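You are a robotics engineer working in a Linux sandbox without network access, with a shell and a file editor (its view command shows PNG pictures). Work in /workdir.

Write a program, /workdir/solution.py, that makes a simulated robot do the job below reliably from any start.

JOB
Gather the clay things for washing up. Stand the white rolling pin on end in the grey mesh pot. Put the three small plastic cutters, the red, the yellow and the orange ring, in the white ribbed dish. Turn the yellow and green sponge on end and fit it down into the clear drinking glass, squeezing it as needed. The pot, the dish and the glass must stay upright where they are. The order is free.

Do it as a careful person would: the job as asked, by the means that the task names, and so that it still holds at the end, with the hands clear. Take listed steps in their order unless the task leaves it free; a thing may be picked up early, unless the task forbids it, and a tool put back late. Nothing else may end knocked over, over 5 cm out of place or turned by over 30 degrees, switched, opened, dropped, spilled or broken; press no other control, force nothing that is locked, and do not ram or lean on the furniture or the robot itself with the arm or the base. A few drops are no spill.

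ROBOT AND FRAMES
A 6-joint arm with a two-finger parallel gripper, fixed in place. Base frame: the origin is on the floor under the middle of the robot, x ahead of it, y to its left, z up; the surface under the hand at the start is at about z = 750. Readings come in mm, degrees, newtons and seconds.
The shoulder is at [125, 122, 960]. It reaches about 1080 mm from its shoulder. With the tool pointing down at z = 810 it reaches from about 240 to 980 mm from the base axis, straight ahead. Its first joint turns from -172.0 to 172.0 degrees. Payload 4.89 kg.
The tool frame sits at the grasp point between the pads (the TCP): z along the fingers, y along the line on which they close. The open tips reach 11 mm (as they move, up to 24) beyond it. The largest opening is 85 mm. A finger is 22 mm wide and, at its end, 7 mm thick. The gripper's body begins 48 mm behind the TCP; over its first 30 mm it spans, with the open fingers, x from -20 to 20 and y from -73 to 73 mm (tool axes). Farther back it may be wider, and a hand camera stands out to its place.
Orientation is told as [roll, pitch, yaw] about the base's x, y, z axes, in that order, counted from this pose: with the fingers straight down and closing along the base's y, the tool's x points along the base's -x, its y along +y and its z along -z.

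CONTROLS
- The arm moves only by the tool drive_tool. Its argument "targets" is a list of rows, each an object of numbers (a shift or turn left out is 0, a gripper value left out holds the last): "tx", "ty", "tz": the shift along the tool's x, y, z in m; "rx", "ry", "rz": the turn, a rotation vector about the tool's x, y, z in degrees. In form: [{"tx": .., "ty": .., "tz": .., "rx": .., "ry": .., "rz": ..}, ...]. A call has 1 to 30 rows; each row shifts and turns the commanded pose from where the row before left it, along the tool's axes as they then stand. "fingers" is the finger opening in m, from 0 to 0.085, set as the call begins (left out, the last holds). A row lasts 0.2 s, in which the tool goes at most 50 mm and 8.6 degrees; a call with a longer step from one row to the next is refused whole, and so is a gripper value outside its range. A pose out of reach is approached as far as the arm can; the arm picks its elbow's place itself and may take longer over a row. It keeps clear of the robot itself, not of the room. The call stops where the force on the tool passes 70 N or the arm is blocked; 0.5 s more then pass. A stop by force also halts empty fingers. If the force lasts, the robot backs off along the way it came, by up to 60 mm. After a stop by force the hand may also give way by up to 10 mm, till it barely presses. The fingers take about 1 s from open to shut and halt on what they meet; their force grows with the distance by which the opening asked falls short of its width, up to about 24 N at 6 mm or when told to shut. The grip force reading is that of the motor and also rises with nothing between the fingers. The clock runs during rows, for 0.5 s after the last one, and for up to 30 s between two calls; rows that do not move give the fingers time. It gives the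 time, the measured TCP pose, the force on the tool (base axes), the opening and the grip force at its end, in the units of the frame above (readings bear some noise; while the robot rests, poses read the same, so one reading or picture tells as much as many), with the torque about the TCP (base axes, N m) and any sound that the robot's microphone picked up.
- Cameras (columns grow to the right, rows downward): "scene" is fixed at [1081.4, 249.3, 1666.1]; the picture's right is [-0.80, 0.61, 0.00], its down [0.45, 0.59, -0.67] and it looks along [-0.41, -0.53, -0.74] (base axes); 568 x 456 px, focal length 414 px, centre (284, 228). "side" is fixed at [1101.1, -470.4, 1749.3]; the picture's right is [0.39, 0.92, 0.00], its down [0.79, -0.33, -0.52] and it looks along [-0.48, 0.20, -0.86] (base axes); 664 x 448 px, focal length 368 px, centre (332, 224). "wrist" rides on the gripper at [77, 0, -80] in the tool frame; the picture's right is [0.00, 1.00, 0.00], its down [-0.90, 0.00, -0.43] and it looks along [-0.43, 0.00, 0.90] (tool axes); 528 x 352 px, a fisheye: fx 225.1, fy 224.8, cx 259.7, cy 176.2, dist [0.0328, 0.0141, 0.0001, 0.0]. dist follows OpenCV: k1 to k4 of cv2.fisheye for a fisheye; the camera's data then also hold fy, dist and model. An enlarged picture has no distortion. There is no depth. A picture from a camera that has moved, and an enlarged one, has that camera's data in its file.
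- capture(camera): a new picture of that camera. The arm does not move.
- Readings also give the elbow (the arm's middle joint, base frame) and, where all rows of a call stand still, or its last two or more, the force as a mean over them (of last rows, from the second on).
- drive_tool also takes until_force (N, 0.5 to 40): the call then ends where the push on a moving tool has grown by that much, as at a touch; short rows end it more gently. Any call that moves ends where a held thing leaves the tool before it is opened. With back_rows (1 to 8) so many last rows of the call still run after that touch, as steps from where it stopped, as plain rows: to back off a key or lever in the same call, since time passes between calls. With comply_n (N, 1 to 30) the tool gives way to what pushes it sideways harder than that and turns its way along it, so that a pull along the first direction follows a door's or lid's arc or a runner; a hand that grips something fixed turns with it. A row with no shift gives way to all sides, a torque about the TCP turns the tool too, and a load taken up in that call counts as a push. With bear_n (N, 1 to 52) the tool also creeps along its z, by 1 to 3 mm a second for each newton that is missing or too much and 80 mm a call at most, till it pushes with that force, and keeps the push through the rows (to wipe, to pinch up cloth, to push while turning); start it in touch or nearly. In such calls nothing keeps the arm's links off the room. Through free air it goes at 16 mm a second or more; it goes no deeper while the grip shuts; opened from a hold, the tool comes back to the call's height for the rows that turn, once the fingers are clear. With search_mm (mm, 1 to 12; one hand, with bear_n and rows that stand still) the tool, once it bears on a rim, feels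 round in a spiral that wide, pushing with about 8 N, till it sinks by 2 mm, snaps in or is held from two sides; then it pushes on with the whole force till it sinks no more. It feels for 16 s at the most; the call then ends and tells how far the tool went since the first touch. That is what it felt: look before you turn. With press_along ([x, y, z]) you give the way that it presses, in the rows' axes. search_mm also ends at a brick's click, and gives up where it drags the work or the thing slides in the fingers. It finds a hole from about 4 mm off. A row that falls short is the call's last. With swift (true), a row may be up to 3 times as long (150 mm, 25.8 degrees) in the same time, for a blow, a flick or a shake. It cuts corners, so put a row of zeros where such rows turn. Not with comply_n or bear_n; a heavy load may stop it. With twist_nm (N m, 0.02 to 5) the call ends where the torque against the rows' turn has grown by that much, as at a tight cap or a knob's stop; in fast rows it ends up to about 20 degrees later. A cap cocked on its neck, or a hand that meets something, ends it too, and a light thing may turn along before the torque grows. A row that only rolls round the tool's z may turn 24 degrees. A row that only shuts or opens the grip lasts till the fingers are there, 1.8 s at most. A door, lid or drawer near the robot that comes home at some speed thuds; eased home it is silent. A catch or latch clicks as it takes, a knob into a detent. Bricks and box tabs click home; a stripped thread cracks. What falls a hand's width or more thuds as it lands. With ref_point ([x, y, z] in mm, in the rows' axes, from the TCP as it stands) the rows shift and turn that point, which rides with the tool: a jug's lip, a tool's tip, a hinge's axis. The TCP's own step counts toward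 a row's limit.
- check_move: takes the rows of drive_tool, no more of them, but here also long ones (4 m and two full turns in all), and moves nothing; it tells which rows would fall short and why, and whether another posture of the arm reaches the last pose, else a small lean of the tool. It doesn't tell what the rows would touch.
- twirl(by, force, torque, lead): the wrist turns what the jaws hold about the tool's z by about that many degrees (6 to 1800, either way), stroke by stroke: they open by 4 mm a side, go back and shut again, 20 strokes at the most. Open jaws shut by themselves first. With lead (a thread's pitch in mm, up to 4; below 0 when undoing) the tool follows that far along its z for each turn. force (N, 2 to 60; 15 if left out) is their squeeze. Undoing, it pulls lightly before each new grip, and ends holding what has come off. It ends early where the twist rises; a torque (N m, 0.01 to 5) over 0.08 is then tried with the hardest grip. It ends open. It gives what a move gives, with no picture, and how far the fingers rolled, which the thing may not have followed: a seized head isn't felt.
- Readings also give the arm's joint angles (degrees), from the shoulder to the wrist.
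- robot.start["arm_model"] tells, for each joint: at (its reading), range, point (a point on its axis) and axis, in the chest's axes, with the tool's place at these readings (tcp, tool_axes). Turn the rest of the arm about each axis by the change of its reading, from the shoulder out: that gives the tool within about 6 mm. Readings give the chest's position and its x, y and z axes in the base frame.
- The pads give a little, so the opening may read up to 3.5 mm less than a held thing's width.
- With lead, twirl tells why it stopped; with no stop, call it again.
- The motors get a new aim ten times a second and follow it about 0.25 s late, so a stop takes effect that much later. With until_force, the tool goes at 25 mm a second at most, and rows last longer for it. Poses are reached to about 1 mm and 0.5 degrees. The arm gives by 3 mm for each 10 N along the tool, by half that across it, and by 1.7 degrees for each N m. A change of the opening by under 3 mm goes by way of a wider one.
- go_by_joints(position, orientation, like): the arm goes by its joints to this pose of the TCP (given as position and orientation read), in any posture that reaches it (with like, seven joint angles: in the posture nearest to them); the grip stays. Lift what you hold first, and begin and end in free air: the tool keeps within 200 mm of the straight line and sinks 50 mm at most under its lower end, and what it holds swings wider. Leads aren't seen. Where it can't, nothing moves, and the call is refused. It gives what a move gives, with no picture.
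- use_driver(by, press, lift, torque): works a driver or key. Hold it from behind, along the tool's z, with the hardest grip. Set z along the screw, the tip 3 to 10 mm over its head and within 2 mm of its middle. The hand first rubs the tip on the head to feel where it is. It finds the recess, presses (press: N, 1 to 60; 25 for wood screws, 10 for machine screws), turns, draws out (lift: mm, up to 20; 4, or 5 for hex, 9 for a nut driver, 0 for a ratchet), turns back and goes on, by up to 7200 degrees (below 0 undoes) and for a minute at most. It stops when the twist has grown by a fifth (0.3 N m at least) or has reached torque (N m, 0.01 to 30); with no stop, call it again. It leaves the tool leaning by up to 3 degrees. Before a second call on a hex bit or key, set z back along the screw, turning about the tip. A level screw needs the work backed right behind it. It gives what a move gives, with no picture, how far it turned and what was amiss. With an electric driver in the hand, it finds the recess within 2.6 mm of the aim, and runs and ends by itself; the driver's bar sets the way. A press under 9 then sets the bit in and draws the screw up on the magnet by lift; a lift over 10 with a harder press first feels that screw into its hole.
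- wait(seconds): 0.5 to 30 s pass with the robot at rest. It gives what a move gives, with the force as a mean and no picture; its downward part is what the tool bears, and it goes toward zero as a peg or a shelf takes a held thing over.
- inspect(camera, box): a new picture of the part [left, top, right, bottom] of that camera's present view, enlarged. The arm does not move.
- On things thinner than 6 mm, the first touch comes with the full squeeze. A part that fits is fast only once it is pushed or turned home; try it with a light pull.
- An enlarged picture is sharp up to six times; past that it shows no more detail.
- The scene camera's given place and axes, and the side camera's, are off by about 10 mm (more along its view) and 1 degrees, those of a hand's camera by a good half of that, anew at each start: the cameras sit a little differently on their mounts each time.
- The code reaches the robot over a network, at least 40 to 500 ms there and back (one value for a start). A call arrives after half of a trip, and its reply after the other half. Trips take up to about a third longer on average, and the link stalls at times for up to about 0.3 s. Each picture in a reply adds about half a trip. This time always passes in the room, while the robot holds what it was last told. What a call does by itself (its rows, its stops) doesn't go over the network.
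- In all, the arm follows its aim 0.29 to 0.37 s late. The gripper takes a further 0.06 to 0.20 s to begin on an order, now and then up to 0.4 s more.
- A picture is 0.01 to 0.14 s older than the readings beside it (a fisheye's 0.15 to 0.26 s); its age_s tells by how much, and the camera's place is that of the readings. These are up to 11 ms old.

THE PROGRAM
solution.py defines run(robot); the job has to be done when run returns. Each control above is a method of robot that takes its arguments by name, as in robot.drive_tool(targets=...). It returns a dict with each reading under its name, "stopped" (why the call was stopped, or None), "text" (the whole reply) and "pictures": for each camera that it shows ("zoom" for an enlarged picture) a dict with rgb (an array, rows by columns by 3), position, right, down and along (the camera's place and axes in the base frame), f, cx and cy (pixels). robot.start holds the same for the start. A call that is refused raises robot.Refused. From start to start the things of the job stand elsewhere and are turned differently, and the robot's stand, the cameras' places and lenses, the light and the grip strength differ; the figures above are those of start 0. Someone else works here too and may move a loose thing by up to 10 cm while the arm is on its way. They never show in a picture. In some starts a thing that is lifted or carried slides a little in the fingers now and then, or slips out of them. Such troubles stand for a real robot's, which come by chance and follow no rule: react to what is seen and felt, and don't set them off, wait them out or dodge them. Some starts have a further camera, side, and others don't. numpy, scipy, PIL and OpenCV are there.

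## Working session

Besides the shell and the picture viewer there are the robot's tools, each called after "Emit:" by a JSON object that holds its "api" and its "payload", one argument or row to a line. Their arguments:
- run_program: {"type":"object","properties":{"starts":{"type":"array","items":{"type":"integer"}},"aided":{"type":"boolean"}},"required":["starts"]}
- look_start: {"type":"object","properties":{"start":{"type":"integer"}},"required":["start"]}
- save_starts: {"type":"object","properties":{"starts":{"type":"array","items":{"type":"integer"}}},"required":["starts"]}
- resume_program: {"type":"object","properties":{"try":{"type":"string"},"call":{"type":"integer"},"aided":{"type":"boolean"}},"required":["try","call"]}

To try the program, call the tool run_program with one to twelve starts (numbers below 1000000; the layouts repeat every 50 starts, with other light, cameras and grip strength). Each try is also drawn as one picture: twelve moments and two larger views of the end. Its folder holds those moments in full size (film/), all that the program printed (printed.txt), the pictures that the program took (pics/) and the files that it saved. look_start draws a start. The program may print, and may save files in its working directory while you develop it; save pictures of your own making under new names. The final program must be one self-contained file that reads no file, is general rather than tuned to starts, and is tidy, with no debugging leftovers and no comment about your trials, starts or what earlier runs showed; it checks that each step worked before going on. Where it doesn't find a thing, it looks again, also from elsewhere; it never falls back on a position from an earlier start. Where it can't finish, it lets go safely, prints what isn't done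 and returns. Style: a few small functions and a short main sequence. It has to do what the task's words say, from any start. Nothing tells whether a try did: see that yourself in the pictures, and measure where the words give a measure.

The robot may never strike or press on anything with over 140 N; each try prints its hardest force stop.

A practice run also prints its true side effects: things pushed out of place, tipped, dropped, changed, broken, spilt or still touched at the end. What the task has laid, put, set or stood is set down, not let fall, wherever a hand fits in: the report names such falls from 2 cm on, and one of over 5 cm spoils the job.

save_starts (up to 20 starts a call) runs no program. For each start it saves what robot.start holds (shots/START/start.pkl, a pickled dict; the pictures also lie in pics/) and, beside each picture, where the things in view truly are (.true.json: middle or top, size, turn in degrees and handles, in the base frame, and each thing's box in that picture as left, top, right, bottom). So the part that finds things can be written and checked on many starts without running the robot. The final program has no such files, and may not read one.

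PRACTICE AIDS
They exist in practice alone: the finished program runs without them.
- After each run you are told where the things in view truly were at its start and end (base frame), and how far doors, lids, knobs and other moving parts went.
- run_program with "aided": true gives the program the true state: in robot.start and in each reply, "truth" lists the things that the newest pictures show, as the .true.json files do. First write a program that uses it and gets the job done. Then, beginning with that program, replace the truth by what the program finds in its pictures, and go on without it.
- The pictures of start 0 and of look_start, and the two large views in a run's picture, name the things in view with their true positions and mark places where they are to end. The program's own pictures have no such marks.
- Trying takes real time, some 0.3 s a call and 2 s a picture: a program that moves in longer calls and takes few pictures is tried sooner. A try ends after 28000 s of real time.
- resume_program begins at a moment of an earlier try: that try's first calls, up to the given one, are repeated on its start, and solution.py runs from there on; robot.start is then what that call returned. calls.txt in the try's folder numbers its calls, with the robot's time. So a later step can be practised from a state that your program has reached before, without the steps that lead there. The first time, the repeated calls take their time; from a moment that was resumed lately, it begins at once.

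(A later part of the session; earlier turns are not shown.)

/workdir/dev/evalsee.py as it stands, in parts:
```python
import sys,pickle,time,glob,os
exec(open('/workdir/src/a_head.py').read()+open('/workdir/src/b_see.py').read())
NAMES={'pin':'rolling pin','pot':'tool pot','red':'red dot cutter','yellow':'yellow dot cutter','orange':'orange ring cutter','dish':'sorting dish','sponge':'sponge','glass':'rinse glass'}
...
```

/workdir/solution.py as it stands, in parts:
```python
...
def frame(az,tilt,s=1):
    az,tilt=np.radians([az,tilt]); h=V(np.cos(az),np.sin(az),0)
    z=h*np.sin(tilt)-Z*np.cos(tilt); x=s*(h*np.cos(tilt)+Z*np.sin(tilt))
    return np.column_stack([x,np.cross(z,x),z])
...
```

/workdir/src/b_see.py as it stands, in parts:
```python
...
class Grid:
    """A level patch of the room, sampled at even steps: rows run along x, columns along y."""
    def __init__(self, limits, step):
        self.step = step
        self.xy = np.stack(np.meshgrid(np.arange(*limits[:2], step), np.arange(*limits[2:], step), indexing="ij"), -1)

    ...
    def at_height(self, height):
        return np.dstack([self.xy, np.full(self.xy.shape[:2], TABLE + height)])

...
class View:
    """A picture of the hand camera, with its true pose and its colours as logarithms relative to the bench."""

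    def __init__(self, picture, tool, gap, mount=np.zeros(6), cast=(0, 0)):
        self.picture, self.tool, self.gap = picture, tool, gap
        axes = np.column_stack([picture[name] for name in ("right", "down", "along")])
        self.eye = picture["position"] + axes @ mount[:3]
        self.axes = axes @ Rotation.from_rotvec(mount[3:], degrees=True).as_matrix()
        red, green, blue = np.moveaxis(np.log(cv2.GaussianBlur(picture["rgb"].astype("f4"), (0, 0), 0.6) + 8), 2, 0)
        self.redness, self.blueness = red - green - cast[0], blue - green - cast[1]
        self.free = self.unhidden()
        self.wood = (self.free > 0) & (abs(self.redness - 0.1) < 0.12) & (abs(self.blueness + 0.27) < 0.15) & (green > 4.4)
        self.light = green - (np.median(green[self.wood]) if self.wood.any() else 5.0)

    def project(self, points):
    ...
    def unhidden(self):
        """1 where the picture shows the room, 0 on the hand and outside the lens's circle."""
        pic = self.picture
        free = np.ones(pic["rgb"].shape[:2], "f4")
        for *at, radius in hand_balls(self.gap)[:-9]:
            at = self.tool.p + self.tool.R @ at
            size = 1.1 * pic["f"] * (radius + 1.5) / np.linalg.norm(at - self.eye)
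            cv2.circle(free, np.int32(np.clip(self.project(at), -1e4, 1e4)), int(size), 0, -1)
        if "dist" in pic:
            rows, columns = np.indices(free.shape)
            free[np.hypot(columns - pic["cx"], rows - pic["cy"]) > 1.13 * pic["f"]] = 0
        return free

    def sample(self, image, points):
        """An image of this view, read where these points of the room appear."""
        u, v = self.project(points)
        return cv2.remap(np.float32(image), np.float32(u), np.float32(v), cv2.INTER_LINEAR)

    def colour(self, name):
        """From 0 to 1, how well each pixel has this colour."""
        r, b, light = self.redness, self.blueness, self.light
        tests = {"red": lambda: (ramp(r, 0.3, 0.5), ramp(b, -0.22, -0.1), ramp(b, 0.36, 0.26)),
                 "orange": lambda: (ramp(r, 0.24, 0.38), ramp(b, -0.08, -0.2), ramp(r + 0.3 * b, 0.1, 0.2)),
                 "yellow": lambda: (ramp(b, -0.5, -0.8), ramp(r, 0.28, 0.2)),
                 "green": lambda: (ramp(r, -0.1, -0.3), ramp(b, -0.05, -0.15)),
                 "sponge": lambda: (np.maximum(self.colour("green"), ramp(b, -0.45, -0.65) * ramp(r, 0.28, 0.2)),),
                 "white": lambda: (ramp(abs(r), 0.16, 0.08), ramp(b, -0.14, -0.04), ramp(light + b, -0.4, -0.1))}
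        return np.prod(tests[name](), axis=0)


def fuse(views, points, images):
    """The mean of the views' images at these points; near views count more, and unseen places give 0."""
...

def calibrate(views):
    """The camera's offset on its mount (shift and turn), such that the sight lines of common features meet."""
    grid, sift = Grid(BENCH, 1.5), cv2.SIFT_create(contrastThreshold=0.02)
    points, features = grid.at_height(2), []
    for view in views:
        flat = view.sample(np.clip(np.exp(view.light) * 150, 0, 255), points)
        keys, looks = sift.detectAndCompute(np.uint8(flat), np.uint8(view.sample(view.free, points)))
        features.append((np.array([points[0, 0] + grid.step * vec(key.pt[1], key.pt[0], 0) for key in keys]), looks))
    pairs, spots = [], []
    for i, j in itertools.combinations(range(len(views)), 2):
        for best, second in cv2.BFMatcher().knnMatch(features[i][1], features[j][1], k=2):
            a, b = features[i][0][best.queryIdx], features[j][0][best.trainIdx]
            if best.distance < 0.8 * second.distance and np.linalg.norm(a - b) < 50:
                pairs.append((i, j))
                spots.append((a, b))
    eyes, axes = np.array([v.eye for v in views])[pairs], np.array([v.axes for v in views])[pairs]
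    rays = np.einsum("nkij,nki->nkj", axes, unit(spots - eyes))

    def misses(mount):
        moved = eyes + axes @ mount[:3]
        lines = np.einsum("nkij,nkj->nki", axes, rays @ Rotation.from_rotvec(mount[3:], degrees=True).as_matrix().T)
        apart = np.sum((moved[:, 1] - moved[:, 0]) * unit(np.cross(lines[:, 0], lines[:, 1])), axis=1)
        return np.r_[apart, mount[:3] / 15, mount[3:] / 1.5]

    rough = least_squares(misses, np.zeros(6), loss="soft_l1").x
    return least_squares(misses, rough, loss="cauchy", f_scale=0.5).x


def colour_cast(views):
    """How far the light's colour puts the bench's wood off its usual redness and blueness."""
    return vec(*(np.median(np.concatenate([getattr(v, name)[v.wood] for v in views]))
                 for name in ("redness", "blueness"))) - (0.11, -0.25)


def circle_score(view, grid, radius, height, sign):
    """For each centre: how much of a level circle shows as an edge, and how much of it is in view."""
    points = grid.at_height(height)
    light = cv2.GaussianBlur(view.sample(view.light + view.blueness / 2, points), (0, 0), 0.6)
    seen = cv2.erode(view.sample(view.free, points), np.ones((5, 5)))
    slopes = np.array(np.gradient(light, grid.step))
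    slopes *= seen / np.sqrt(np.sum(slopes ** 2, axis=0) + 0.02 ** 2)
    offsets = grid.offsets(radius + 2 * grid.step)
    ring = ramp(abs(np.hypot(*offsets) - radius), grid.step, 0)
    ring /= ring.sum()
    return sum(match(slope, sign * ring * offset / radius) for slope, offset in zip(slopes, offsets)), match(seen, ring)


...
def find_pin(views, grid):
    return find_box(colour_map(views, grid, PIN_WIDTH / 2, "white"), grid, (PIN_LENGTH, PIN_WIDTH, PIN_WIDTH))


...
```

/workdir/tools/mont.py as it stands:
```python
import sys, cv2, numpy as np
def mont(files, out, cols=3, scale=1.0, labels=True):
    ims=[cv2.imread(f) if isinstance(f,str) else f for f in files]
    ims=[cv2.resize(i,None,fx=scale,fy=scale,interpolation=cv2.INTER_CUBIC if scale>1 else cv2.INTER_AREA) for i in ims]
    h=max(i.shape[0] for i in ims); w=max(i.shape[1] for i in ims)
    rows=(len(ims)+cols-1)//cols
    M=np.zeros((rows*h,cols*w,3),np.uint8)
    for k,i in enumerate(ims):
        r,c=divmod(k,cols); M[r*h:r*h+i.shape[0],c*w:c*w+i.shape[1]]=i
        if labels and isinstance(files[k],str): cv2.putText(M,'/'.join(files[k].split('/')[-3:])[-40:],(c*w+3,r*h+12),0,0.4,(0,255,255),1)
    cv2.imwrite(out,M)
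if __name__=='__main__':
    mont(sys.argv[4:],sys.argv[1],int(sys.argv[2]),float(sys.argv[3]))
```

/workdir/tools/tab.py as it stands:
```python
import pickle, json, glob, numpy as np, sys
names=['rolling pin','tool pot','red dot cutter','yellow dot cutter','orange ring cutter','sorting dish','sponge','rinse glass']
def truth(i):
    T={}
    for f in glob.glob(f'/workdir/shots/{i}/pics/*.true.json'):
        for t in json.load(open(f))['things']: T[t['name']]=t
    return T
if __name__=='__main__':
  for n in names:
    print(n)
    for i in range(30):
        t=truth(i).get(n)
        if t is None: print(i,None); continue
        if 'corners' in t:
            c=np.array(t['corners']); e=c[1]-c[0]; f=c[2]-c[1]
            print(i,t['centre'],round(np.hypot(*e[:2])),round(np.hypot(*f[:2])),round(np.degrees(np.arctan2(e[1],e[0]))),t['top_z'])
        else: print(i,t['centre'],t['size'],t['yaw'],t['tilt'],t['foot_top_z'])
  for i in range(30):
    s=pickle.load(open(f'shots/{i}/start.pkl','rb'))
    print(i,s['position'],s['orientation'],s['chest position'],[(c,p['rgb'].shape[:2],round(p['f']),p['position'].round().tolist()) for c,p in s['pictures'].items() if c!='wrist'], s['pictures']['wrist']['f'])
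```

```bash
cd /workdir && cat > src/a_head.py <<'E'
"""Gather the clay things for washing up.

The hand camera surveys the bench and is calibrated from that survey. Each thing is then looked at from
close by, gripped in a pose that keeps the arm clear of the room, set down by touch, and looked at again.
Lengths are in mm and angles in degrees, in the base frame unless the tool's axes are named.
"""
import functools
import itertools
from collections import namedtuple

import cv2
import numpy as np
from scipy import ndimage
from scipy.optimize import least_squares
from scipy.spatial import cKDTree
from scipy.spatial.transform import Rotation

Pose = namedtuple("Pose", "p R")                    # a place, and axes as columns
Find = namedtuple("Find", "score at yaw size")      # at: a thing's middle or a vessel's mouth; yaw: of its long side
Vessel = namedtuple("Vessel", "radius height wall floor circles")   # circles: radius, height, +1 if lighter outward

GOALS = {"red": "dish", "yellow": "dish", "orange": "dish", "sponge": "glass", "pin": "pot"}
CUTTERS = ("red", "yellow", "orange")
PIN, SPONGE = (225, 28, 28), (90, 60, 32)
VESSELS = {"pot": Vessel(40, 98, 3, 4, ((41, 96, 1), (38.5, 10, 1), (33.5, 8, -1))),
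           "glass": Vessel(40, 92, 3, 12, ((40.5, 92, 1), (36.5, 92, -1), (28, 4, 1), (24, 4, -1))),
           "dish": Vessel(45, 46, 9, 4, ((45.5, 46, -1), (40, 46, 1), (36.5, 40, 1)))}
SURE = {"pot": 0.4, "glass": 0.45, "dish": 0.45, "pin": 0.55, "sponge": 0.45, "red": 0.3, "yellow": 0.45, "orange": 0.3}

TABLE = 750.0
CLUTTER = 105                                       # nothing on the bench is taller than this
WORK_WIDTH = 1050                                   # the arm keeps this near to the wall on its right
UP = np.array([0.0, 0.0, 1.0])
SHOULDER = np.array([60.0, 0.0, 960.0])
UPPER_ARM, FOREARM, WRIST_ASIDE, WRIST_LINK, HAND = 425, 392, 134, 100, 242
JOINT_RANGES = np.array([(-160, 160), (-85, 105), (15, 158), (-55, 265), (15, 165), (-170, 170)])
CAMERA = np.array([77.0, 0.0, -80.0])               # in the tool's axes, as is the line of sight past the fingers
SIGHT = np.array([-0.14, 0.0, 0.99])
OPEN = 85


class Trouble(Exception):
    """A step did not work out; it may be tried afresh."""


# ---------------------------------------------------------------- geometry

def vec(*values):
    return np.array(values, float)


def unit(v):
    return v / np.linalg.norm(v, axis=-1, keepdims=True)


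def heading(azimuth):
    return vec(np.cos(np.radians(azimuth)), np.sin(np.radians(azimuth)), 0)


def turn(axis, angle):
    return Rotation.from_rotvec(np.radians(angle) * axis).as_matrix()


def ramp(x, zero, one):
    return np.clip((x - zero) / (one - zero), 0, 1)


def shifted(pose, shift):
    return Pose(pose.p + shift, pose.R)


def placed(balls, pose):
    """Balls (x, y, z, radius) that are given in a pose's axes, in the base frame."""
    return np.column_stack([pose.p + balls[:, :3] @ pose.R.T, balls[:, 3]])


def tool_axes(azimuth, tilt, camera_side):
    """Fingers tilted from straight down toward an azimuth; the camera rides ahead (1) or behind (-1)."""
    h, left = heading(azimuth), heading(azimuth + 90)
    return turn(-left, tilt) @ np.column_stack([camera_side * h, -camera_side * left, -UP])


def joints(pose):
    """The joint angles that reach a pose, or None if it is out of reach."""
    x, _, z = pose.R.T
    wrist = pose.p - HAND * z - SHOULDER
    base = np.arctan2(wrist[1], wrist[0]) - np.arcsin(min(1, WRIST_ASIDE / np.hypot(*wrist[:2])))
    out, left = heading(np.degrees(base)), heading(np.degrees(base) + 90)
    link = unit(np.cross(z, left))
    u, v = (wrist - WRIST_LINK * link) @ out, (wrist - WRIST_LINK * link)[2]
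    elbow = np.arccos(np.clip((u * u + v * v - UPPER_ARM ** 2 - FOREARM ** 2) / (2 * UPPER_ARM * FOREARM), -1, 1))
    shoulder = np.arctan2(u, v) - np.arctan2(FOREARM * np.sin(elbow), UPPER_ARM + FOREARM * np.cos(elbow))
    angles = np.degrees([base, shoulder, elbow, shoulder + elbow + np.arctan2(link[2], link @ out),
                         np.arccos(z @ left), np.arctan2(np.cross(x, link) @ z, -link @ x)])
    return angles if np.all((JOINT_RANGES[:, 0] < angles) & (angles < JOINT_RANGES[:, 1])) else None


def forward(angles):
    """The tool's pose at these joint angles, and the arm as balls in the base frame."""
    _, shoulder, bend, pitch, swivel, roll = np.radians(angles)
    out, left = heading(angles[0]), heading(angles[0] + 90)
    elbow = SHOULDER + UPPER_ARM * (out * np.sin(shoulder) + UP * np.cos(shoulder))
    end = elbow + FOREARM * (out * np.sin(shoulder + bend) + UP * np.cos(shoulder + bend))
    link = out * np.cos(shoulder + bend - pitch) - UP * np.sin(shoulder + bend - pitch)
    z = left * np.cos(swivel) + np.cross(left, link) * np.sin(swivel)
    x = np.cross(link, z) * np.sin(roll) - link * np.cos(roll)
    wrist = end + WRIST_ASIDE * left
    centres = [*np.linspace(elbow, end, 7), end - 20 * left, end + 60 * left, wrist - 20 * link, wrist + WRIST_LINK * link]
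    pose = Pose(wrist + WRIST_LINK * link + HAND * z, np.column_stack([x, np.cross(z, x), z]))
    return pose, np.column_stack([centres, [75, 70, 65] + [60] * 8])


def tip_reach(gap):
    """How far the fingertips reach beyond the TCP at this opening."""
    return np.sqrt(55 ** 2 - (gap / 2 - 7) ** 2) - 31


@functools.lru_cache()
def finger_balls(gap):
    """The fingers and their links as balls in the tool's axes."""
    y, z = gap / 2, tip_reach(gap)
    knuckle = vec(0, np.interp(gap, (0, 30, 85), (53, 58, 62)), np.interp(gap, (0, 30, 85), (-66, -75, -92)), 11)
    finger = [(x, y + 3.5, z - 3.5, 3.5) for x in (-8.5, -3, 3, 8.5)]
    finger += [(x, y + 6.8, z - back, 7) for x in (-4.5, 4.5) for back in (13, 23, 33)]
    finger += [(x, *yz, 12) for x in (-6, 6) for yz in np.linspace((y + 10, z - 46), (13, -72), 3)]
    finger += [*np.linspace(vec(0, y + 21, z - 52, 11), knuckle, 4), (0, 24, -85, 21), (0, 0, -68, 20)]
    return np.vstack([finger, np.multiply(finger, (1, -1, 1, 1))])


def hand_balls(gap, load=()):
    """The fingers, the camera, the plug, the hand's body and what it holds, as balls in the tool's axes."""
    body = [(81, 0, -103, 24), (52, 0, -120, 14), (-44, 0, -98, 20), (-44, 0, -116, 20)]
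    return np.vstack([finger_balls(gap), body, [(0, 0, -back, 47) for back in (126, 160, 200, 240, 272)], *load])


def at_level(pose, balls, height):
    """The pose, raised or lowered until the lowest of these balls of the tool is this high over the bench."""
    balls = placed(balls, pose)
    return shifted(pose, UP * (TABLE + height - np.min(balls[:, 2] - balls[:, 3])))


E
python3 - <<'E'
import re
s=open('/workdir/src/b_see.py').read()
s=s.replace('''        self.step = step
''','''        self.limits, self.step = limits, step
''')
s=s.replace('''    def __init__(self, picture, tool, gap, mount=np.zeros(6), cast=(0, 0)):
        self.picture, self.tool, self.gap = picture, tool, gap
''','''    def __init__(self, picture, hand, mount, cast):
        self.picture, self.hand = picture, hand
''')
s=s.replace('''        for *at, radius in hand_balls(self.gap)[:-9]:
            at = self.tool.p + self.tool.R @ at
            size = 1.1 * pic["f"] * (radius + 1.5) / np.linalg.norm(at - self.eye)
''','''        for *at, radius in self.hand:
            size = 1.15 * pic["f"] * (radius + 2.5) / np.linalg.norm(at - self.eye)
''')
s=s.replace('''        u, v = self.project(points)
        return cv2.remap(np.float32(image), np.float32(u), np.float32(v), cv2.INTER_LINEAR)
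''','''        return ndimage.map_coordinates(np.float32(image), self.project(points)[::-1], order=1)
''')
s=s.replace('''def calibrate(views):''','''def calibrate(views, bench):''').replace('Grid(BENCH, 1.5)','Grid(bench, 1.5)')
s=s.replace('''grid, PIN_WIDTH / 2, "white"), grid, (PIN_LENGTH, PIN_WIDTH, PIN_WIDTH))''','''grid, PIN[2] / 2, "pin"), grid, PIN)''').replace('"white": lambda','"pin": lambda')
s=s.replace('''def circle_score(''','''def find_bench(views):
    """The near and far edges of the bench, the wall on its right, and the left end of the working strip."""
    grid = Grid((150, 1400, -1100, 300), 3)
    wood = ndimage.binary_opening(fuse(views, grid.at_height(0), [view.wood for view in views]) > 0.5, iterations=3)
    parts, _ = ndimage.label(wood)
    if not wood.any():
        raise Trouble("the bench is not in view")
    (near, wall), (far, _) = np.percentile(grid.xy[parts == np.argmax(np.bincount(parts[wood]))], (0.3, 99.7), axis=0)
    return near, far, wall, wall + WORK_WIDTH


def circle_score(''')
open('/workdir/src/b_see.py','w').write(s)
E
cat > src/c_arm.py <<'E'
# ---------------------------------------------------------------- the room and the arm

class Room:
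    """What is known of the room: the bench's limits, the job's things, and points that fill all other clutter."""

    def __init__(self):
        self.bench = (0, 0, -2000, 2000)
        self.views, self.things, self.heights, self.clutter = [], {}, np.zeros(0), cKDTree(np.zeros((0, 3)))
        self.cells = np.zeros((0, 2))

    def start_map(self, views):
        """Fill the space over the bench, and carve away what the views see through."""
        self.views, self.bench = views, find_bench(views)
        self.cells = Grid(self.bench + vec(15, -15, 15, 0), 3).xy.reshape(-1, 2)
        self.heights = np.full(len(self.cells), 75.0)
        for view in views:
            self.carve(view)

    def carve(self, view):
        """Lower the clutter to where bare wood is seen past it."""
        for height in range(0, 75, 5):
            cells = np.flatnonzero(self.heights > height)
            points = np.column_stack([self.cells[cells], np.full(len(cells), TABLE + height)])
            self.heights[cells[view.sample(view.wood, points) > 0.7]] = height
        levels = [np.insert(self.cells[self.heights > height], 2, TABLE + height + 2, axis=1) for height in range(0, 75, 5)]
        self.clutter = cKDTree(np.vstack(levels))

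    def note(self, name, thing):
        """Keep a thing's place, and take it out of the nameless clutter."""
        self.things[name] = thing
        if name in VESSELS:
            own = np.linalg.norm(self.cells - thing.at[:2], axis=1) < VESSELS[name].radius + 8
        else:
            own = self.distance(name, np.insert(self.cells, 2, thing.at[2], axis=1)) < 4
        self.heights[own] = 0

    def distance(self, name, points):
        thing = self.things[name]
        offset = points - thing.at
        if name in VESSELS:
            radius, _, wall, *_ = VESSELS[name]
            return np.hypot(np.hypot(*offset.T[:2]) - radius + wall / 2, np.maximum(offset[:, 2], 0)) - wall / 2
        return np.linalg.norm(np.maximum(abs(offset @ turn(UP, thing.yaw)) - np.divide(thing.size, 2), 0), axis=1)

    def clearance(self, pose, balls, ignore=()):
        """How far the arm and these balls of the tool stay from the wall and from all that is on the bench."""
        angles = joints(pose)
        if angles is None:
            return -np.inf
        arm = forward(angles)[1]
        balls = np.vstack([placed(balls, pose), arm])
        points, y = balls[:, :3], balls[:, 1]
        distances = [self.clutter.query(points, distance_upper_bound=110)[0], y - self.bench[2] - 8, self.bench[3] - y]
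        distances += [self.distance(name, points) for name in self.things if name not in ignore]
        return min(np.min(distances - balls[:, 3]), np.min(arm[:, 2] - arm[:, 3]) - TABLE)


def row(a, b):
    """The row of drive_tool that leads from one pose to the next."""
    shift, spin = a.R.T @ (b.p - a.p) / 1000, Rotation.from_matrix(a.R.T @ b.R).as_rotvec(degrees=True)
    return dict(zip(("tx", "ty", "tz", "rx", "ry", "rz"), map(float, (*shift, *spin))))


def swing(start, goal, bulge):
    """Poses, one for each row, that ease the joints from start to goal while the tool bulges aside."""
    first, last, count = joints(start), joints(goal), 3
    while True:
        shares = (1 - np.cos(np.linspace(0, np.pi, count + 1))) / 2
        path = [shifted(forward(first + t * (last - first))[0], np.sin(np.pi * t) * bulge) for t in shares]
        steps = np.array([list(row(a, b).values()) for a, b in zip(path, path[1:])])
        excess = max(np.linalg.norm(steps[:, :3], axis=1).max() / 0.047, np.linalg.norm(steps[:, 3:], axis=1).max() / 8)
        if excess <= 1:
            return path[1:]
        count = int(count * excess) + 1


class Arm:
    """The robot, its commanded pose, what it holds (as balls in the tool's axes), and its camera's calibration."""

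    def __init__(self, robot, room):
        self.robot, self.room, self.now = robot, room, robot.start
        self.pose, self.load = self.measured(), ()
        self.mount, self.cast = np.zeros(6), np.zeros(2)

    def measured(self):
        axes = Rotation.from_euler("xyz", self.now["orientation"], degrees=True).as_matrix() * (-1, 1, -1)
        return Pose(vec(*self.now["position"]), axes)

    @property
    def gap(self):
        return int(np.clip(round(self.now["finger_gap"]), 0, OPEN))

    def balls(self):
        return hand_balls(self.gap, self.load)

    def drive(self, path, **options):
        """Pass through the poses; tells what stopped the tool on the way, if anything did."""
        for i in range(0, len(path), 30):
            poses = [self.pose, *path[i:i + 30]]
            self.now = self.robot.drive_tool(targets=[row(a, b) for a, b in zip(poses, poses[1:])], **options)
            self.pose = self.measured() if self.now["stopped"] else poses[-1]
            if self.now["stopped"]:
                return self.now["stopped"]
        return None

    def slide(self, to, step=15, **options):
        """Move gently along a straight line; tells what stopped the tool, if anything did."""
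        count = int(np.linalg.norm(to - self.pose.p) / step) + 2
        stop = self.drive([Pose(p, self.pose.R) for p in np.linspace(self.pose.p, to, count)[1:]], **options)
        if not stop and step < 10:
            self.pose = Pose(self.measured().p, self.pose.R)
        return stop

    def grip(self, gap):
        self.drive([self.pose], fingers=min(gap, OPEN) / 1000)

    def rise(self):
        """Go straight up, over the clutter."""
        above = hover(self.pose, self.balls()).p
        if above[2] > self.pose.p[2] + 1 and self.slide(above):
            raise Trouble(self.now["stopped"])

    def travel(self, goal, **options):
        """Swing to a pose through free air, bulging aside where the plain way is too near to something."""
        balls = self.balls()
        need = min(25, *(self.room.clearance(pose, balls) - 3 for pose in (self.pose, goal)))
        if need == -np.inf:
            raise Trouble("a pose is out of reach")
        bulges = itertools.product((0, -80, 80, -160), (0, 80, -80, 180, -180), (0, 50, 120, 220))
        for bulge in sorted(bulges, key=np.linalg.norm):
            path = swing(self.pose, goal, vec(*bulge))
            if all(at_level(pose, balls, CLUTTER).p[2] <= pose.p[2] and self.room.clearance(pose, balls) >= need for pose in path):
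                if self.drive(path + [goal], **options):
                    raise Trouble(self.now["stopped"])
                return
        raise Trouble("no free way")

    def view(self, at=None):
        """A picture of the hand camera; with a place given, an enlarged one of its surroundings."""
        hand = placed(np.vstack([finger_balls(self.gap), *self.load]), self.measured())
        view = View(self.robot.capture(camera="wrist")["pictures"]["wrist"], hand, self.mount, self.cast)
        self.room.carve(view)
        if at is None:
            return view
        rows, columns = view.free.shape
        u, v = np.clip(view.project(at), 55, (columns - 55, rows - 55)).astype(int).tolist()
        reply = self.robot.inspect(camera="wrist", box=[u - 55, v - 55, u + 55, v + 55])
        return View(reply["pictures"]["zoom"], hand, self.mount, self.cast)

    def effort(self, pose):
        """How far the joints have to turn to get to a pose."""
        angles = joints(pose)
        return np.inf if angles is None else np.abs(angles - joints(self.pose)).max()

    def face(self, at, distance, bearing=None):
        """Bring the camera over a place, looking as straight down as can be; bearing is the side it should ride on."""
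        balls, options = self.balls(), []
        for azimuth, tilt, side in itertools.product(range(0, 360, 30), (0, 15, 30, 45), (1, -1)):
            axes = tool_axes(azimuth, tilt, side)
            pose = Pose(at - axes @ (distance * SIGHT + CAMERA), axes)
            pose = max(pose, hover(pose, balls), key=lambda pose: pose.p[2])
            askew = self.effort(pose) / 12 if bearing is None else -15 * axes[:, 0] @ heading(bearing)
            options.append((np.degrees(np.arccos(-(axes @ SIGHT)[2])) + askew, pose))
        self.travel(cheapest(options, lambda pose: self.room.clearance(pose, balls), 35))


def hover(pose, balls):
    return at_level(pose, balls, CLUTTER + 25)


def cheapest(options, clearance, ample, weight=5):
    """Of (cost, option) pairs, the option that costs least, where each mm short of ample clearance adds a weight."""
    lowest, best = np.inf, None
    for cost, option in sorted(options, key=lambda pair: pair[0]):
        if cost >= lowest:
            break
        clear = clearance(option)
        if clear > -2 and cost + weight * max(0, ample - clear) < lowest:
            lowest, best = cost + weight * max(0, ample - clear), option
    if best is None:
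        raise Trouble("no pose is clear of the room")
    return best


E
cat > src/d_job.py <<'E'
def survey(arm, shift=0):
    """Photograph the whole bench, calibrate the camera, and map the clutter and the job's things."""
    room = arm.room
    arm.travel(Pose(vec(600, -100, 1100), tool_axes(0, 0, -1)), fingers=0)
    near, far, wall, _ = room.bench = find_bench([arm.view()])
    views = []
    for x, y, bearing in ((0.15, 720, 90), (0.15, 420, -90), (0.15, 150, 0), (0.5, 150, -90), (0.8, 200, 180),
                          (0.5, 450, 90), (0.8, 480, 180), (0.75, 760, 120)):
        arm.face(vec(near + x * (far - near) + shift, wall + y + shift, TABLE), 380, bearing)
        views.append(arm.view())
    raw = [View(view.picture, view.hand, np.zeros(6), np.zeros(2)) for view in views]
    arm.mount, arm.cast = calibrate(raw, room.bench), colour_cast(raw)
    room.start_map([View(view.picture, view.hand, arm.mount, arm.cast) for view in views])


def run(robot):
    arm = Arm(robot, Room())
    survey(arm)
    return arm
E
cat > build.sh <<'E'
#!/bin/sh
cd /workdir
if [ -n "$1" ]; then cat src/*.py dev/harness.py $(shift; echo $@) > solution.py; else cat src/*.py > solution.py; fi
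python3 -m py_compile solution.py && wc -l solution.py
E
chmod +x build.sh
cat > dev/harness.py <<'E'


# ======== dev harness
import pickle, time, traceback
NAMES={'pin':'rolling pin','pot':'tool pot','red':'red dot cutter','yellow':'yellow dot cutter','orange':'orange ring cutter','dish':'sorting dish','sponge':'sponge','glass':'rinse glass'}
LOG=[]; TRUTH={}; STATE={}
def say(*a):
    with open('log.txt','a') as f: print(*a,file=f)
class Spy:
    def __init__(s,robot):
        s.robot=robot; s.start=robot.start; s.Refused=robot.Refused; s.n=0; s.t=time.process_time(); s.seen(robot.start)
    def seen(s,r):
        for t in r.get('truth') or []:
            old=TRUTH.get(t['name']); TRUTH[t['name']]=t
            if t['name'] in NAMES.values() and (old is None or np.linalg.norm(np.subtract(old['centre'],t['centre']))>3):
                say('      truth',t['name'],t['centre'],t.get('yaw'),t.get('tilt'),t.get('foot_top_z',t.get('top_z')))
    def __getattr__(s,k):
        def f(**kw):
            cpu=time.process_time()-s.t
            r=getattr(s.robot,k)(**kw); s.n+=1; s.t=time.process_time()
            o={a:b for a,b in kw.items() if a!='targets'}
            if k=='drive_tool':
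                say(s.n,f"t{r['clock']} cpu{cpu:.1f} rows{len(kw['targets'])}",o or '',r['position'],np.round(r['orientation']).astype(int).tolist(),'F',r['ft_force'],'gap',r['finger_gap'],r['finger_force'],(r['stopped'] or '')[:110],r.get('sound') or '')
            else: say(s.n,k,o,f'cpu{cpu:.1f}')
            STATE['n']=s.n; s.seen(r); return r
        return f
_view=Arm.view
def view(self,*a,**k):
    v=_view(self,*a,**k); LOG.append(dict(n=STATE['n'],picture=v.picture,hand=v.hand,tool=self.measured(),gap=self.gap,truth=dict(TRUTH),load=self.load,tag=STATE.get('tag'))); STATE['arm']=self; return v
Arm.view=view
def brief(x):
    if isinstance(x,Find): return f'Find({x.score:.2f} {np.round(x.at,1)} y{x.yaw:.0f} {None if x.size is None else np.round(x.size,1)})'
    if isinstance(x,Pose): return f'Pose({np.round(x.p,1)} z{np.round(x.R[:,2],2)} x{np.round(x.R[:,0],2)})'
    if isinstance(x,(list,tuple)): return '['+' '.join(brief(y) for y in x[:3])+']'
    if isinstance(x,np.ndarray): return str(np.round(x,1)) if x.size<8 else 'array'
    if isinstance(x,(float,np.floating)): return f'{x:.2f}'
    return str(x) if isinstance(x,(str,int,bool,np.bool_,type(None))) else '_'
def traced(name):
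    if name not in globals(): return
    g=globals()[name]
    def f(*a,**k):
        STATE['tag']=(name,[x for x in a if isinstance(x,str)])
        try: r=g(*a,**k)
        except Trouble as e:
            say('  !!',name,[x for x in a if isinstance(x,str)],e); raise
        say('  >>',name,*[x for x in a if isinstance(x,str)],'=',brief(r)); return r
    globals()[name]=f
for _n in 'find find_bench calibrate colour_cast plan_grasp plan_release showing in_hand is_done press_home drag_nearer put_away'.split(): traced(_n)
_run=run
def run(robot):
    try: _run(Spy(robot))
    except Exception: traceback.print_exc(); say(traceback.format_exc())
    a=STATE.get('arm')
    if a: pickle.dump(dict(log=LOG,truth=TRUTH,mount=a.mount,cast=a.cast,bench=a.room.bench,things={k:tuple(v) for k,v in a.room.things.items()}) if not [l.update(tool=tuple(l['tool'])) for l in LOG] is None else 0,open('log.pkl','wb'))
E
./build.sh dev
```

```text
618 solution.py
```

Emit:
{"api": "run_program", "payload": {
  "starts": [5,27],
  "aided": true
}}

```text
start 5: the program ran to its end; ended at 31 s after 9 calls; force stops 1, the hardest at 81 N; side effects: none; picture: runs/010_start5/film.png
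truly, at the start (base frame, mm): rolling pin middle [469.0, -659.0, 764.0], turned 41.0 degrees; tool pot middle [330.0, -660.0, 799.0], turned -90.0 degrees; red dot cutter middle [474.0, -493.0, 756.0], turned -90.0 degrees; sorting dish middle [896.0, -247.0, 773.0], turned 75.0 degrees; yellow dot cutter middle [481.0, -516.0, 756.0], turned -105.0 degrees; orange ring cutter middle [412.0, -543.0, 755.0], turned -78.0 degrees; sponge middle [946.0, -104.0, 766.0]; rinse glass middle [782.0, -210.0, 796.0], turned 10.0 degrees; black clay patty middle [346.0, -507.0, 753.0]; oval steel scraper middle [345.0, -551.0, 752.0], turned 8.0 degrees; daisy charm middle [321.0, -379.0, 758.0], turned -90.0 degrees; daisy charm middle [314.0, -362.0, 758.0], turned -90.0 degrees; daisy charm middle [305.0, -344.0, 758.0], turned -90.0 degrees; daisy charm middle [299.0, -327.0, 758.0], turned -90.0 degrees; two-flower charm middle [332.0, -364.0, 758.0], turned -150.0 degrees; daisy charm middle [322.0, -345.0, 758.0], turned -90.0 degrees
truly, at the end (base frame, mm): rolling pin middle [469.0, -659.0, 764.0], turned 41.0 degrees; tool pot middle [330.0, -660.0, 799.0], turned -90.0 degrees; red dot cutter middle [474.0, -493.0, 756.0], turned -90.0 degrees; sorting dish middle [896.0, -247.0, 773.0], turned 75.0 degrees; yellow dot cutter middle [481.0, -516.0, 756.0], turned -105.0 degrees; orange ring cutter middle [412.0, -543.0, 755.0], turned -78.0 degrees; sponge middle [946.0, -104.0, 766.0]; rinse glass middle [782.0, -210.0, 796.0], turned 10.0 degrees; ball stylus middle [470.0, -703.0, 755.0], turned 41.0 degrees; chain-nose pliers middle [536.0, -740.0, 756.0], turned -90.0 degrees; pliers handle middle [534.0, -772.0, 756.0], turned to -0.0 degrees (shut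 0.0, open 14.0); needle tool middle [506.0, -704.0, 754.0], turned 25.0 degrees; UV curing lamp plug middle [750.0, -790.0, 900.0], turned -180.0 degrees; lilac clay crumb middle [528.0, -560.0, 751.0], turned -90.0 degrees; oval steel scraper middle [345.0, -551.0, 752.0], turned 8.0 degrees; white cabochon mould middle [642.0, -635.0, 754.0], turned -99.0 degrees
truly, parts that move: UV lamp start key slides from 0 (shut) to 2 (open) mm: -0 at the start, -0 to -0 on the way, -0 at the end; pliers handle turns from 0 (shut) to 14 (open) degrees: -0 at the start, -0 to -0 on the way, -0 at the end
Traceback (most recent call last):
  File "solution.py", line 615, in run
    try: _run(Spy(robot))
         ~~~~^^^^^^^^^^^^
  File "solution.py", line 563, in run
    survey(arm)
    ~~~~~~^^^^^
  File "solution.py", line 554, in survey
    arm.face(vec(near + x * (far - near) + shift, wall + y + shift, TABLE), 380, bearing)
    ~~~~~~~~^^^^^^^^^^^^^^^^^^^^^^^^^^^^^^^^^^^^^^^^^^^^^^^^^^^^^^^^^^^^^^^^^^^^^^^^^^^^^
  File "solution.py", line 525, in face
    self.travel(cheapest(options, lambda pose: self.room.clearance(pose, balls), 35))
    ~~~~~~~~~~~^^^^^^^^^^^^^^^^^^^^^^^^^^^^^^^^^^^^^^^^^^^^^^^^^^^^^^^^^^^^^^^^^^^^^^
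  File "solution.py", line 495, in travel
    raise Trouble(self.now["stopped"])
<run_path>.Trouble: stopped in row 13: the force on the tool passed its limit at 81 N (the readings are from after the stop); the commanded pose is now the measured one

start 27: the program ran to its end; ended at 63 s after 21 calls; force stops 0; side effects: none; picture: runs/010_start27/film.png
truly, at the start (base frame, mm): rolling pin middle [469.0, -359.0, 764.0], turned 41.0 degrees; tool pot middle [308.0, -383.0, 799.0], turned 77.0 degrees; red dot cutter middle [474.0, -193.0, 756.0], turned -90.0 degrees; sorting dish middle [949.0, -224.0, 773.0], turned 8.0 degrees; yellow dot cutter middle [481.0, -216.0, 756.0], turned -105.0 degrees; orange ring cutter middle [446.0, -226.0, 755.0], turned -55.0 degrees; sponge middle [931.0, 218.0, 766.0]; rinse glass middle [774.0, 43.0, 796.0], turned -52.0 degrees; dark purple clay offcut middle [536.0, -153.0, 775.0]; resin jar lid middle [665.0, -200.0, 801.0], turned -98.0 degrees; wrapped purple clay block middle [542.0, -161.0, 760.0], turned -86.0 degrees; oblong lilac clay lump middle [530.0, -73.0, 756.0]; crumpled violet clay lump middle [514.0, -48.0, 758.0]; resin jar middle [665.0, -200.0, 776.0], turned -98.0 degrees; white baked pendant middle [624.0, -116.0, 752.0], turned -110.0 degrees; pink clay lump middle [533.0, -32.0, 759.0]
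truly, at the end (base frame, mm): rolling pin middle [469.0, -359.0, 764.0], turned 41.0 degrees; tool pot middle [308.0, -383.0, 799.0], turned 77.0 degrees; red dot cutter middle [474.0, -193.0, 756.0], turned -90.0 degrees; sorting dish middle [949.0, -224.0, 773.0], turned 8.0 degrees; yellow dot cutter middle [481.0, -216.0, 756.0], turned -105.0 degrees; orange ring cutter middle [446.0, -226.0, 755.0], turned -55.0 degrees; sponge middle [931.0, 218.0, 766.0]; rinse glass middle [774.0, 43.0, 796.0], turned -52.0 degrees; bead jar lid middle [800.0, 302.0, 816.0], turned -98.0 degrees; bead jar middle [800.0, 302.0, 784.0], turned -98.0 degrees; findings jar lid middle [755.0, 358.0, 801.0], turned -98.0 degrees; findings jar middle [755.0, 358.0, 776.0], turned -98.0 degrees; gift box middle [1000.0, 50.0, 763.0], turned -90.0 degrees; baked white round middle [663.0, 131.0, 751.0], turned -90.0 degrees; baked white round middle [646.0, 106.0, 751.0], turned -90.0 degrees; baked white round middle [631.0, 136.0, 751.0], turned -90.0 degrees
truly, parts that move: pliers handle turns from 0 (shut) to 14 (open) degrees: -0 at the start, -0 to -0 on the way, -0 at the end; UV lamp start key slides from 0 (shut) to 2 (open) mm: -0 at the start, -0 to -0 on the way, -0 at the end; UV lamp drawer slides from 0 (shut) to 85 (open) mm: 0 at the start, 0 to 0 on the way, 0 at the end
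```

```bash
cd /workdir && grep -v truth runs/010_start5/log.txt | head -14 | cut -c1-230;  grep -v truth runs/010_start27/log.txt | cut -c1-200; python3 tools/mont.py scratch/m.png 3 1 runs/010_start5/pics/00[2-9]_wrist.png $(ls runs/010_start5/film/* | tail -2)
```

```text
1 t5.6 cpu0.0 rows24 {'fingers': 0} [599.2, -100.2, 1100.3] [0, 0, 0] F [0.8, 0.3, -0.1] gap 0.0 32.9  
2 capture {'camera': 'wrist'} cpu0.0
  >> find_bench = [360.00 1365.00 -1082.00]
3 t10.7 cpu0.2 rows19  [510.3, -461.9, 1030.2] [0, 15, -90] F [-0.2, -0.3, -0.2] gap 0.0 32.7  
4 capture {'camera': 'wrist'} cpu0.0
5 t17.8 cpu0.1 rows30  [512.0, -557.2, 1027.2] [-3, 13, 78] F [0.5, 0.4, 0.0] gap 0.0 32.8  
6 t20.0 cpu0.0 rows7  [510.2, -562.3, 1029.5] [0, 15, 90] F [0.2, 0.2, -0.5] gap 0.0 32.5  
7 capture {'camera': 'wrist'} cpu0.0
8 t27.2 cpu0.1 rows30  [463.7, -711.6, 1010.1] [5, -17, -61] F [-0.7, -0.3, -0.3] gap 0.0 33.5  
9 t30.4 cpu0.0 rows30  [435.0, -773.7, 1003.9] [26, -1, -137] F [2.4, 1.0, -0.1] gap 0.0 0.0 stopped in row 13: the force on the tool passed its limit at 81 N (the readings are from after the stop); the  
Traceback (most recent call last):
  File "solution.py", line 615, in run
    try: _run(Spy(robot))
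         ~~~~^^^^^^^^^^^^
1 t1.5 cpu0.0 rows4 {'fingers': 0} [600.0, -100.6, 1101.0] [0, 0, 0] F [0.0, 0.5, 0.4] gap 0.2 21.1  
2 capture {'camera': 'wrist'} cpu0.0
  >> find_bench = [375.00 1092.00 -470.00]
3 t6.7 cpu0.4 rows19  [483.0, 150.0, 1030.2] [0, 15, -90] F [0.3, -0.2, 0.4] gap 0.2 20.6  
4 capture {'camera': 'wrist'} cpu0.0
5 t13.8 cpu0.1 rows30  [482.9, 55.9, 1028.0] [-2, 12, 78] F [0.4, -0.2, -0.4] gap 0.2 21.2  
6 t15.9 cpu0.0 rows7  [483.1, 49.3, 1030.2] [0, 15, 90] F [-0.3, 1.0, -1.2] gap 0.2 21.3  
7 capture {'camera': 'wrist'} cpu0.0
8 t23.0 cpu0.1 rows30  [464.5, -173.7, 1023.3] [4, -2, -69] F [1.1, 0.1, 0.1] gap 0.2 21.5  
9 t28.8 cpu0.0 rows25  [383.8, -320.9, 1029.4] [0, 15, 180] F [-0.6, 0.6, -0.6] gap 0.2 21.5  
10 capture {'camera': 'wrist'} cpu0.0
11 t35.9 cpu0.1 rows30  [574.7, -311.7, 1045.6] [-4, -5, -21] F [-1.0, -0.1, 0.3] gap 0.2 21.4  
12 t41.6 cpu0.0 rows25  [733.3, -221.2, 1030.5] [0, 15, 90] F [-0.3, 0.4, -0.1] gap 0.2 21.1  
13 capture {'camera': 'wrist'} cpu0.0
14 t46.7 cpu0.1 rows20  [895.8, -270.5, 1041.9] [0, -15, 0] F [0.5, -0.2, -1.1] gap 0.2 21.1  
15 capture {'camera': 'wrist'} cpu0.0
16 t51.7 cpu0.1 rows20  [734.3, -121.6, 1029.9] [0, 15, -90] F [0.1, -0.5, -0.7] gap 0.2 21.2  
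17 capture {'camera': 'wrist'} cpu0.0
18 t56.8 cpu0.1 rows20  [895.9, 9.0, 1043.0] [0, -15, 0] F [-0.9, 0.3, -0.5] gap 0.2 21.4  
19 capture {'camera': 'wrist'} cpu0.0
20 t63.0 cpu0.1 rows26  [864.1, 202.6, 1030.7] [0, 15, -120] F [0.9, -0.1, -0.9] gap 0.2 21.4  
21 capture {'camera': 'wrist'} cpu0.0
  >> calibrate = [-4.7 -0.1 -3.4 -0.1 -0.6 -0.3]
  >> colour_cast = [-0.  0.]
  >> find_bench = [285.00 1110.00 -488.00]
```

View /workdir/scratch/m.png

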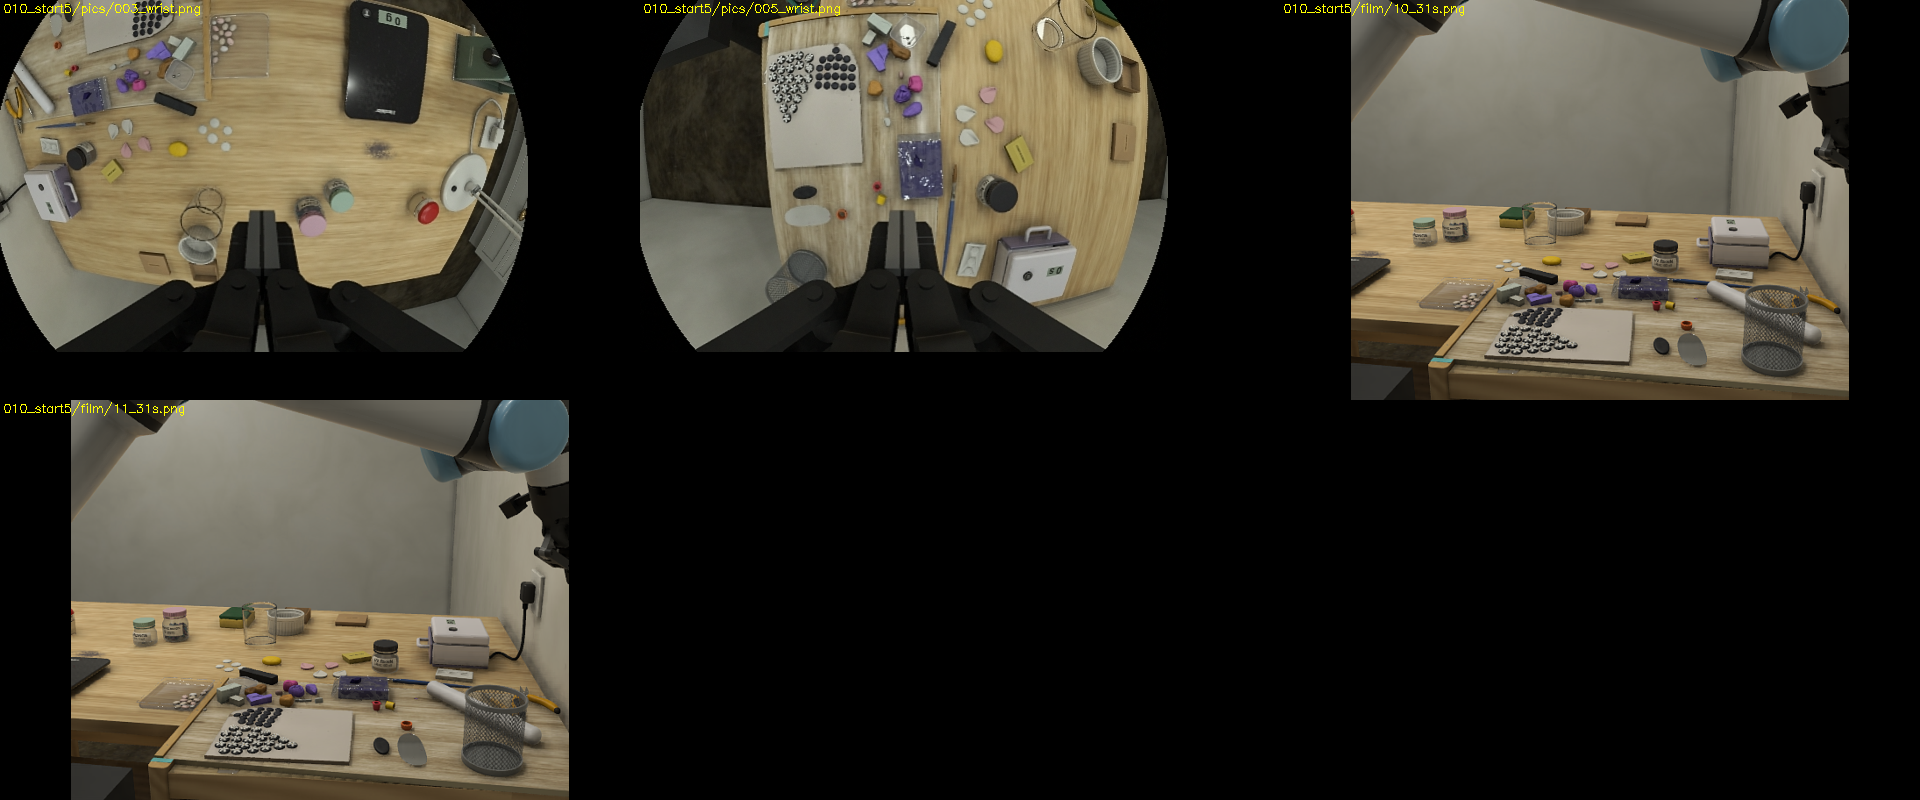

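```bash
cd /workdir && cat > dev/lib.py <<'E'
import sys,pickle,time,glob,os
sys.path.insert(0,'/workdir/tools')
from mont import mont
from tab import truth
for _f in sorted(glob.glob('/workdir/src/*.py')): exec(compile(open(_f).read(),_f,'exec'))
NAMES={'pin':'rolling pin','pot':'tool pot','red':'red dot cutter','yellow':'yellow dot cutter','orange':'orange ring cutter','dish':'sorting dish','sponge':'sponge','glass':'rinse glass'}
def offset(i): return np.array(truth(i%50)['rolling pin']['centre'])-[469,-459,764]
def load(run):
    D=pickle.load(open(f'/workdir/runs/{run}/log.pkl','rb')); D['views']=[View(l['picture'],l['hand'],D['mount'],D['cast']) for l in D['log']]; return D
def bgr(v): return v.picture['rgb'][...,::-1].copy()
E
cat > scratch/col2.py <<'E'
exec(open('/workdir/dev/lib.py').read())
for i in range(30):
    s=pickle.load(open(f'shots/{i}/start.pkl','rb')); off=offset(i)
    pose=Pose(vec(*s['position']),tool_axes(0,0,-1))
    v=View(s['pictures']['wrist'],placed(finger_balls(85),pose),np.zeros(6),(0,0))
    def at(x0,x1,y0,y1,z0=750,z1=751):
        P=np.mgrid[x0:x1:4,y0:y1:4,z0:z1:4].reshape(3,-1).T+off; ok=v.sample(v.free,P)>0.99
        if ok.sum()<20: return np.full(3,np.nan)
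        return np.array([np.median(v.sample(m,P)[ok]) for m in (v.redness,v.blueness,v.light)])
    w=at(580,950,-280,200); 
    print(i,w.round(2),'board',(at(380,560,-440,-330)-w).round(2),'wood by wall',(at(850,1080,-580,-450)-w).round(2),'wall',(at(300,1000,-612,-610,775,830)-w).round(2),(at(300,1000,-612,-610,850,950)-w).round(2))
E
python3 scratch/col2.py
```

```text
0 [ 0.12 -0.26  0.04] board [-0.06  0.12 -0.15] wood by wall [-0.12  0.3   0.15] wall [-0.11  0.21 -0.05] [-0.11  0.22 -0.03]
1 [ 0.1  -0.26  0.14] board [-0.06  0.12 -0.08] wood by wall [-0.02  0.06 -0.07] wall [-0.11  0.2  -0.09] [-0.11  0.2  -0.06]
2 [ 0.15 -0.33  0.08] board [-0.06  0.13 -0.07] wood by wall [-0.12  0.31  0.19] wall [-0.11  0.22 -0.07] [-0.12  0.22 -0.04]
3 [ 0.1  -0.19 -0.  ] board [-0.06  0.12 -0.13] wood by wall [-0.12  0.29  0.16] wall [-0.11  0.21 -0.05] [-0.11  0.22 -0.  ]
4 [ 0.17 -0.31  0.05] board [-0.06  0.12 -0.17] wood by wall [-0.01  0.05 -0.1 ] wall [-0.1   0.21 -0.1 ] [-0.11  0.23 -0.06]
5 [ 0.12 -0.34  0.07] board [-0.06  0.13 -0.02] wood by wall [-0.09  0.25  0.05] wall [-0.12  0.22 -0.  ] [-0.12  0.23 -0.01]
6 [ 0.14 -0.29  0.02] board [-0.05  0.13 -0.09] wood by wall [-0.12  0.31  0.16] wall [-0.1   0.22 -0.06] [-0.11  0.23 -0.04]
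7 [ 0.11 -0.27  0.04] board [-0.05  0.11 -0.15] wood by wall [-0.1   0.23  0.04] wall [-0.11  0.2  -0.08] [-0.11  0.21 -0.03]
8 [ 0.13 -0.29  0.05] board [-0.06  0.13 -0.03] wood by wall [-0.   -0.02 -0.03] wall [-0.11  0.21 -0.03] [-0.11  0.21 -0.02]
9 [ 0.11 -0.24  0.04] board [-0.06  0.12 -0.09] wood by wall [ 0.   -0.02 -0.08] wall [-0.11  0.2  -0.06] [-0.11  0.2  -0.04]
10 [ 0.13 -0.3   0.06] board [-0.06  0.13 -0.12] wood by wall [-0.01  0.06 -0.07] wall [-0.1   0.21 -0.07] [-0.11  0.23 -0.01]
11 [ 0.16 -0.26  0.02] board [-0.06  0.12 -0.1 ] wood by wall [-0.01  0.   -0.09] wall [-0.11  0.21 -0.12] [-0.11  0.22 -0.05]
12 [ 0.03 -0.19 -0.  ] board [-0.06  0.12 -0.09] wood by wall [-0.12  0.28  0.15] wall [-0.11  0.21 -0.04] [-0.11  0.22  0.  ]
13 [ 0.13 -0.26  0.05] board [-0.06  0.13 -0.04] wood by wall [ 0.01 -0.01 -0.06] wall [-0.11  0.22 -0.06] [-0.11  0.22 -0.06]
14 [ 0.11 -0.23  0.12] board [-0.05  0.12 -0.05] wood by wall [ 0.01 -0.03 -0.07] wall [-0.1   0.19 -0.11] [-0.1   0.2  -0.07]
15 [ 0.11 -0.23  0.08] board [-0.06  0.11 -0.06] wood by wall [ 0.   -0.   -0.01] wall [-0.1   0.2  -0.07] [-0.11  0.2  -0.07]
16 [ 0.13 -0.31  0.07] board [-0.05  0.11 -0.06] wood by wall [ 0.01 -0.02 -0.06] wall [-0.1   0.2  -0.02] [-0.11  0.2   0.02]
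17 [ 0.08 -0.22  0.13] board [-0.06  0.11 -0.07] wood by wall [ 0.   -0.02 -0.14] wall [-0.11  0.19 -0.11] [-0.11  0.2  -0.09]
18 [ 0.11 -0.25  0.05] board [-0.06  0.12 -0.06] wood by wall [-0.11  0.26  0.1 ] wall [-0.11  0.21 -0.05] [-0.12  0.21 -0.04]
19 [ 0.11 -0.27  0.06] board [-0.06  0.12 -0.08] wood by wall [ 0.   -0.   -0.04] wall [-0.11  0.2  -0.06] [-0.11  0.2  -0.04]
20 [ 0.1  -0.25  0.04] board [-0.06  0.12 -0.08] wood by wall [ 0.   -0.01 -0.06] wall [-0.11  0.2  -0.05] [-0.11  0.2  -0.02]
21 [ 0.12 -0.24  0.07] board [-0.06  0.12 -0.09] wood by wall [-0.12  0.28  0.16] wall [-0.11  0.21 -0.09] [-0.12  0.21 -0.07]
22 [ 0.14 -0.26  0.03] board [-0.06  0.13 -0.1 ] wood by wall [-0.05  0.14 -0.11] wall [-0.11  0.22 -0.04] [-0.11  0.22  0.  ]
23 [ 0.15 -0.29  0.04] board [-0.05  0.11 -0.04] wood by wall [ 0.01 -0.03 -0.06] wall [-0.1   0.2  -0.02] [-0.11  0.2  -0.04]
24 [ 0.13 -0.23  0.05] board [-0.06  0.12 -0.1 ] wood by wall [-0.   -0.01 -0.  ] wall [-0.11  0.2  -0.1 ] [-0.11  0.2  -0.05]
25 [ 0.12 -0.27  0.06] board [-0.06  0.12 -0.06] wood by wall [ 0.   -0.01 -0.06] wall [-0.11  0.2  -0.04] [-0.11  0.2  -0.03]
26 [ 0.15 -0.29  0.03] board [-0.06  0.13 -0.08] wood by wall [-0.    0.01 -0.11] wall [-0.1   0.21 -0.06] [-0.1   0.22 -0.03]
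27 [ 0.09 -0.19  0.05] board [-0.06  0.11 -0.18] wood by wall [-0.05  0.13 -1.31] wall [-0.11  0.19 -0.14] [-0.11  0.19 -0.11]
28 [ 0.15 -0.28  0.05] board [-0.06  0.13 -0.09] wood by wall [-0.12  0.29  0.17] wall [-0.1   0.21 -0.05] [-0.11  0.22 -0.02]
29 [ 0.09 -0.21  0.06] board [-0.06  0.12 -0.02] wood by wall [ 0.01 -0.03 -0.05] wall [-0.1   0.2  -0.05] [-0.11  0.2  -0.06]
```

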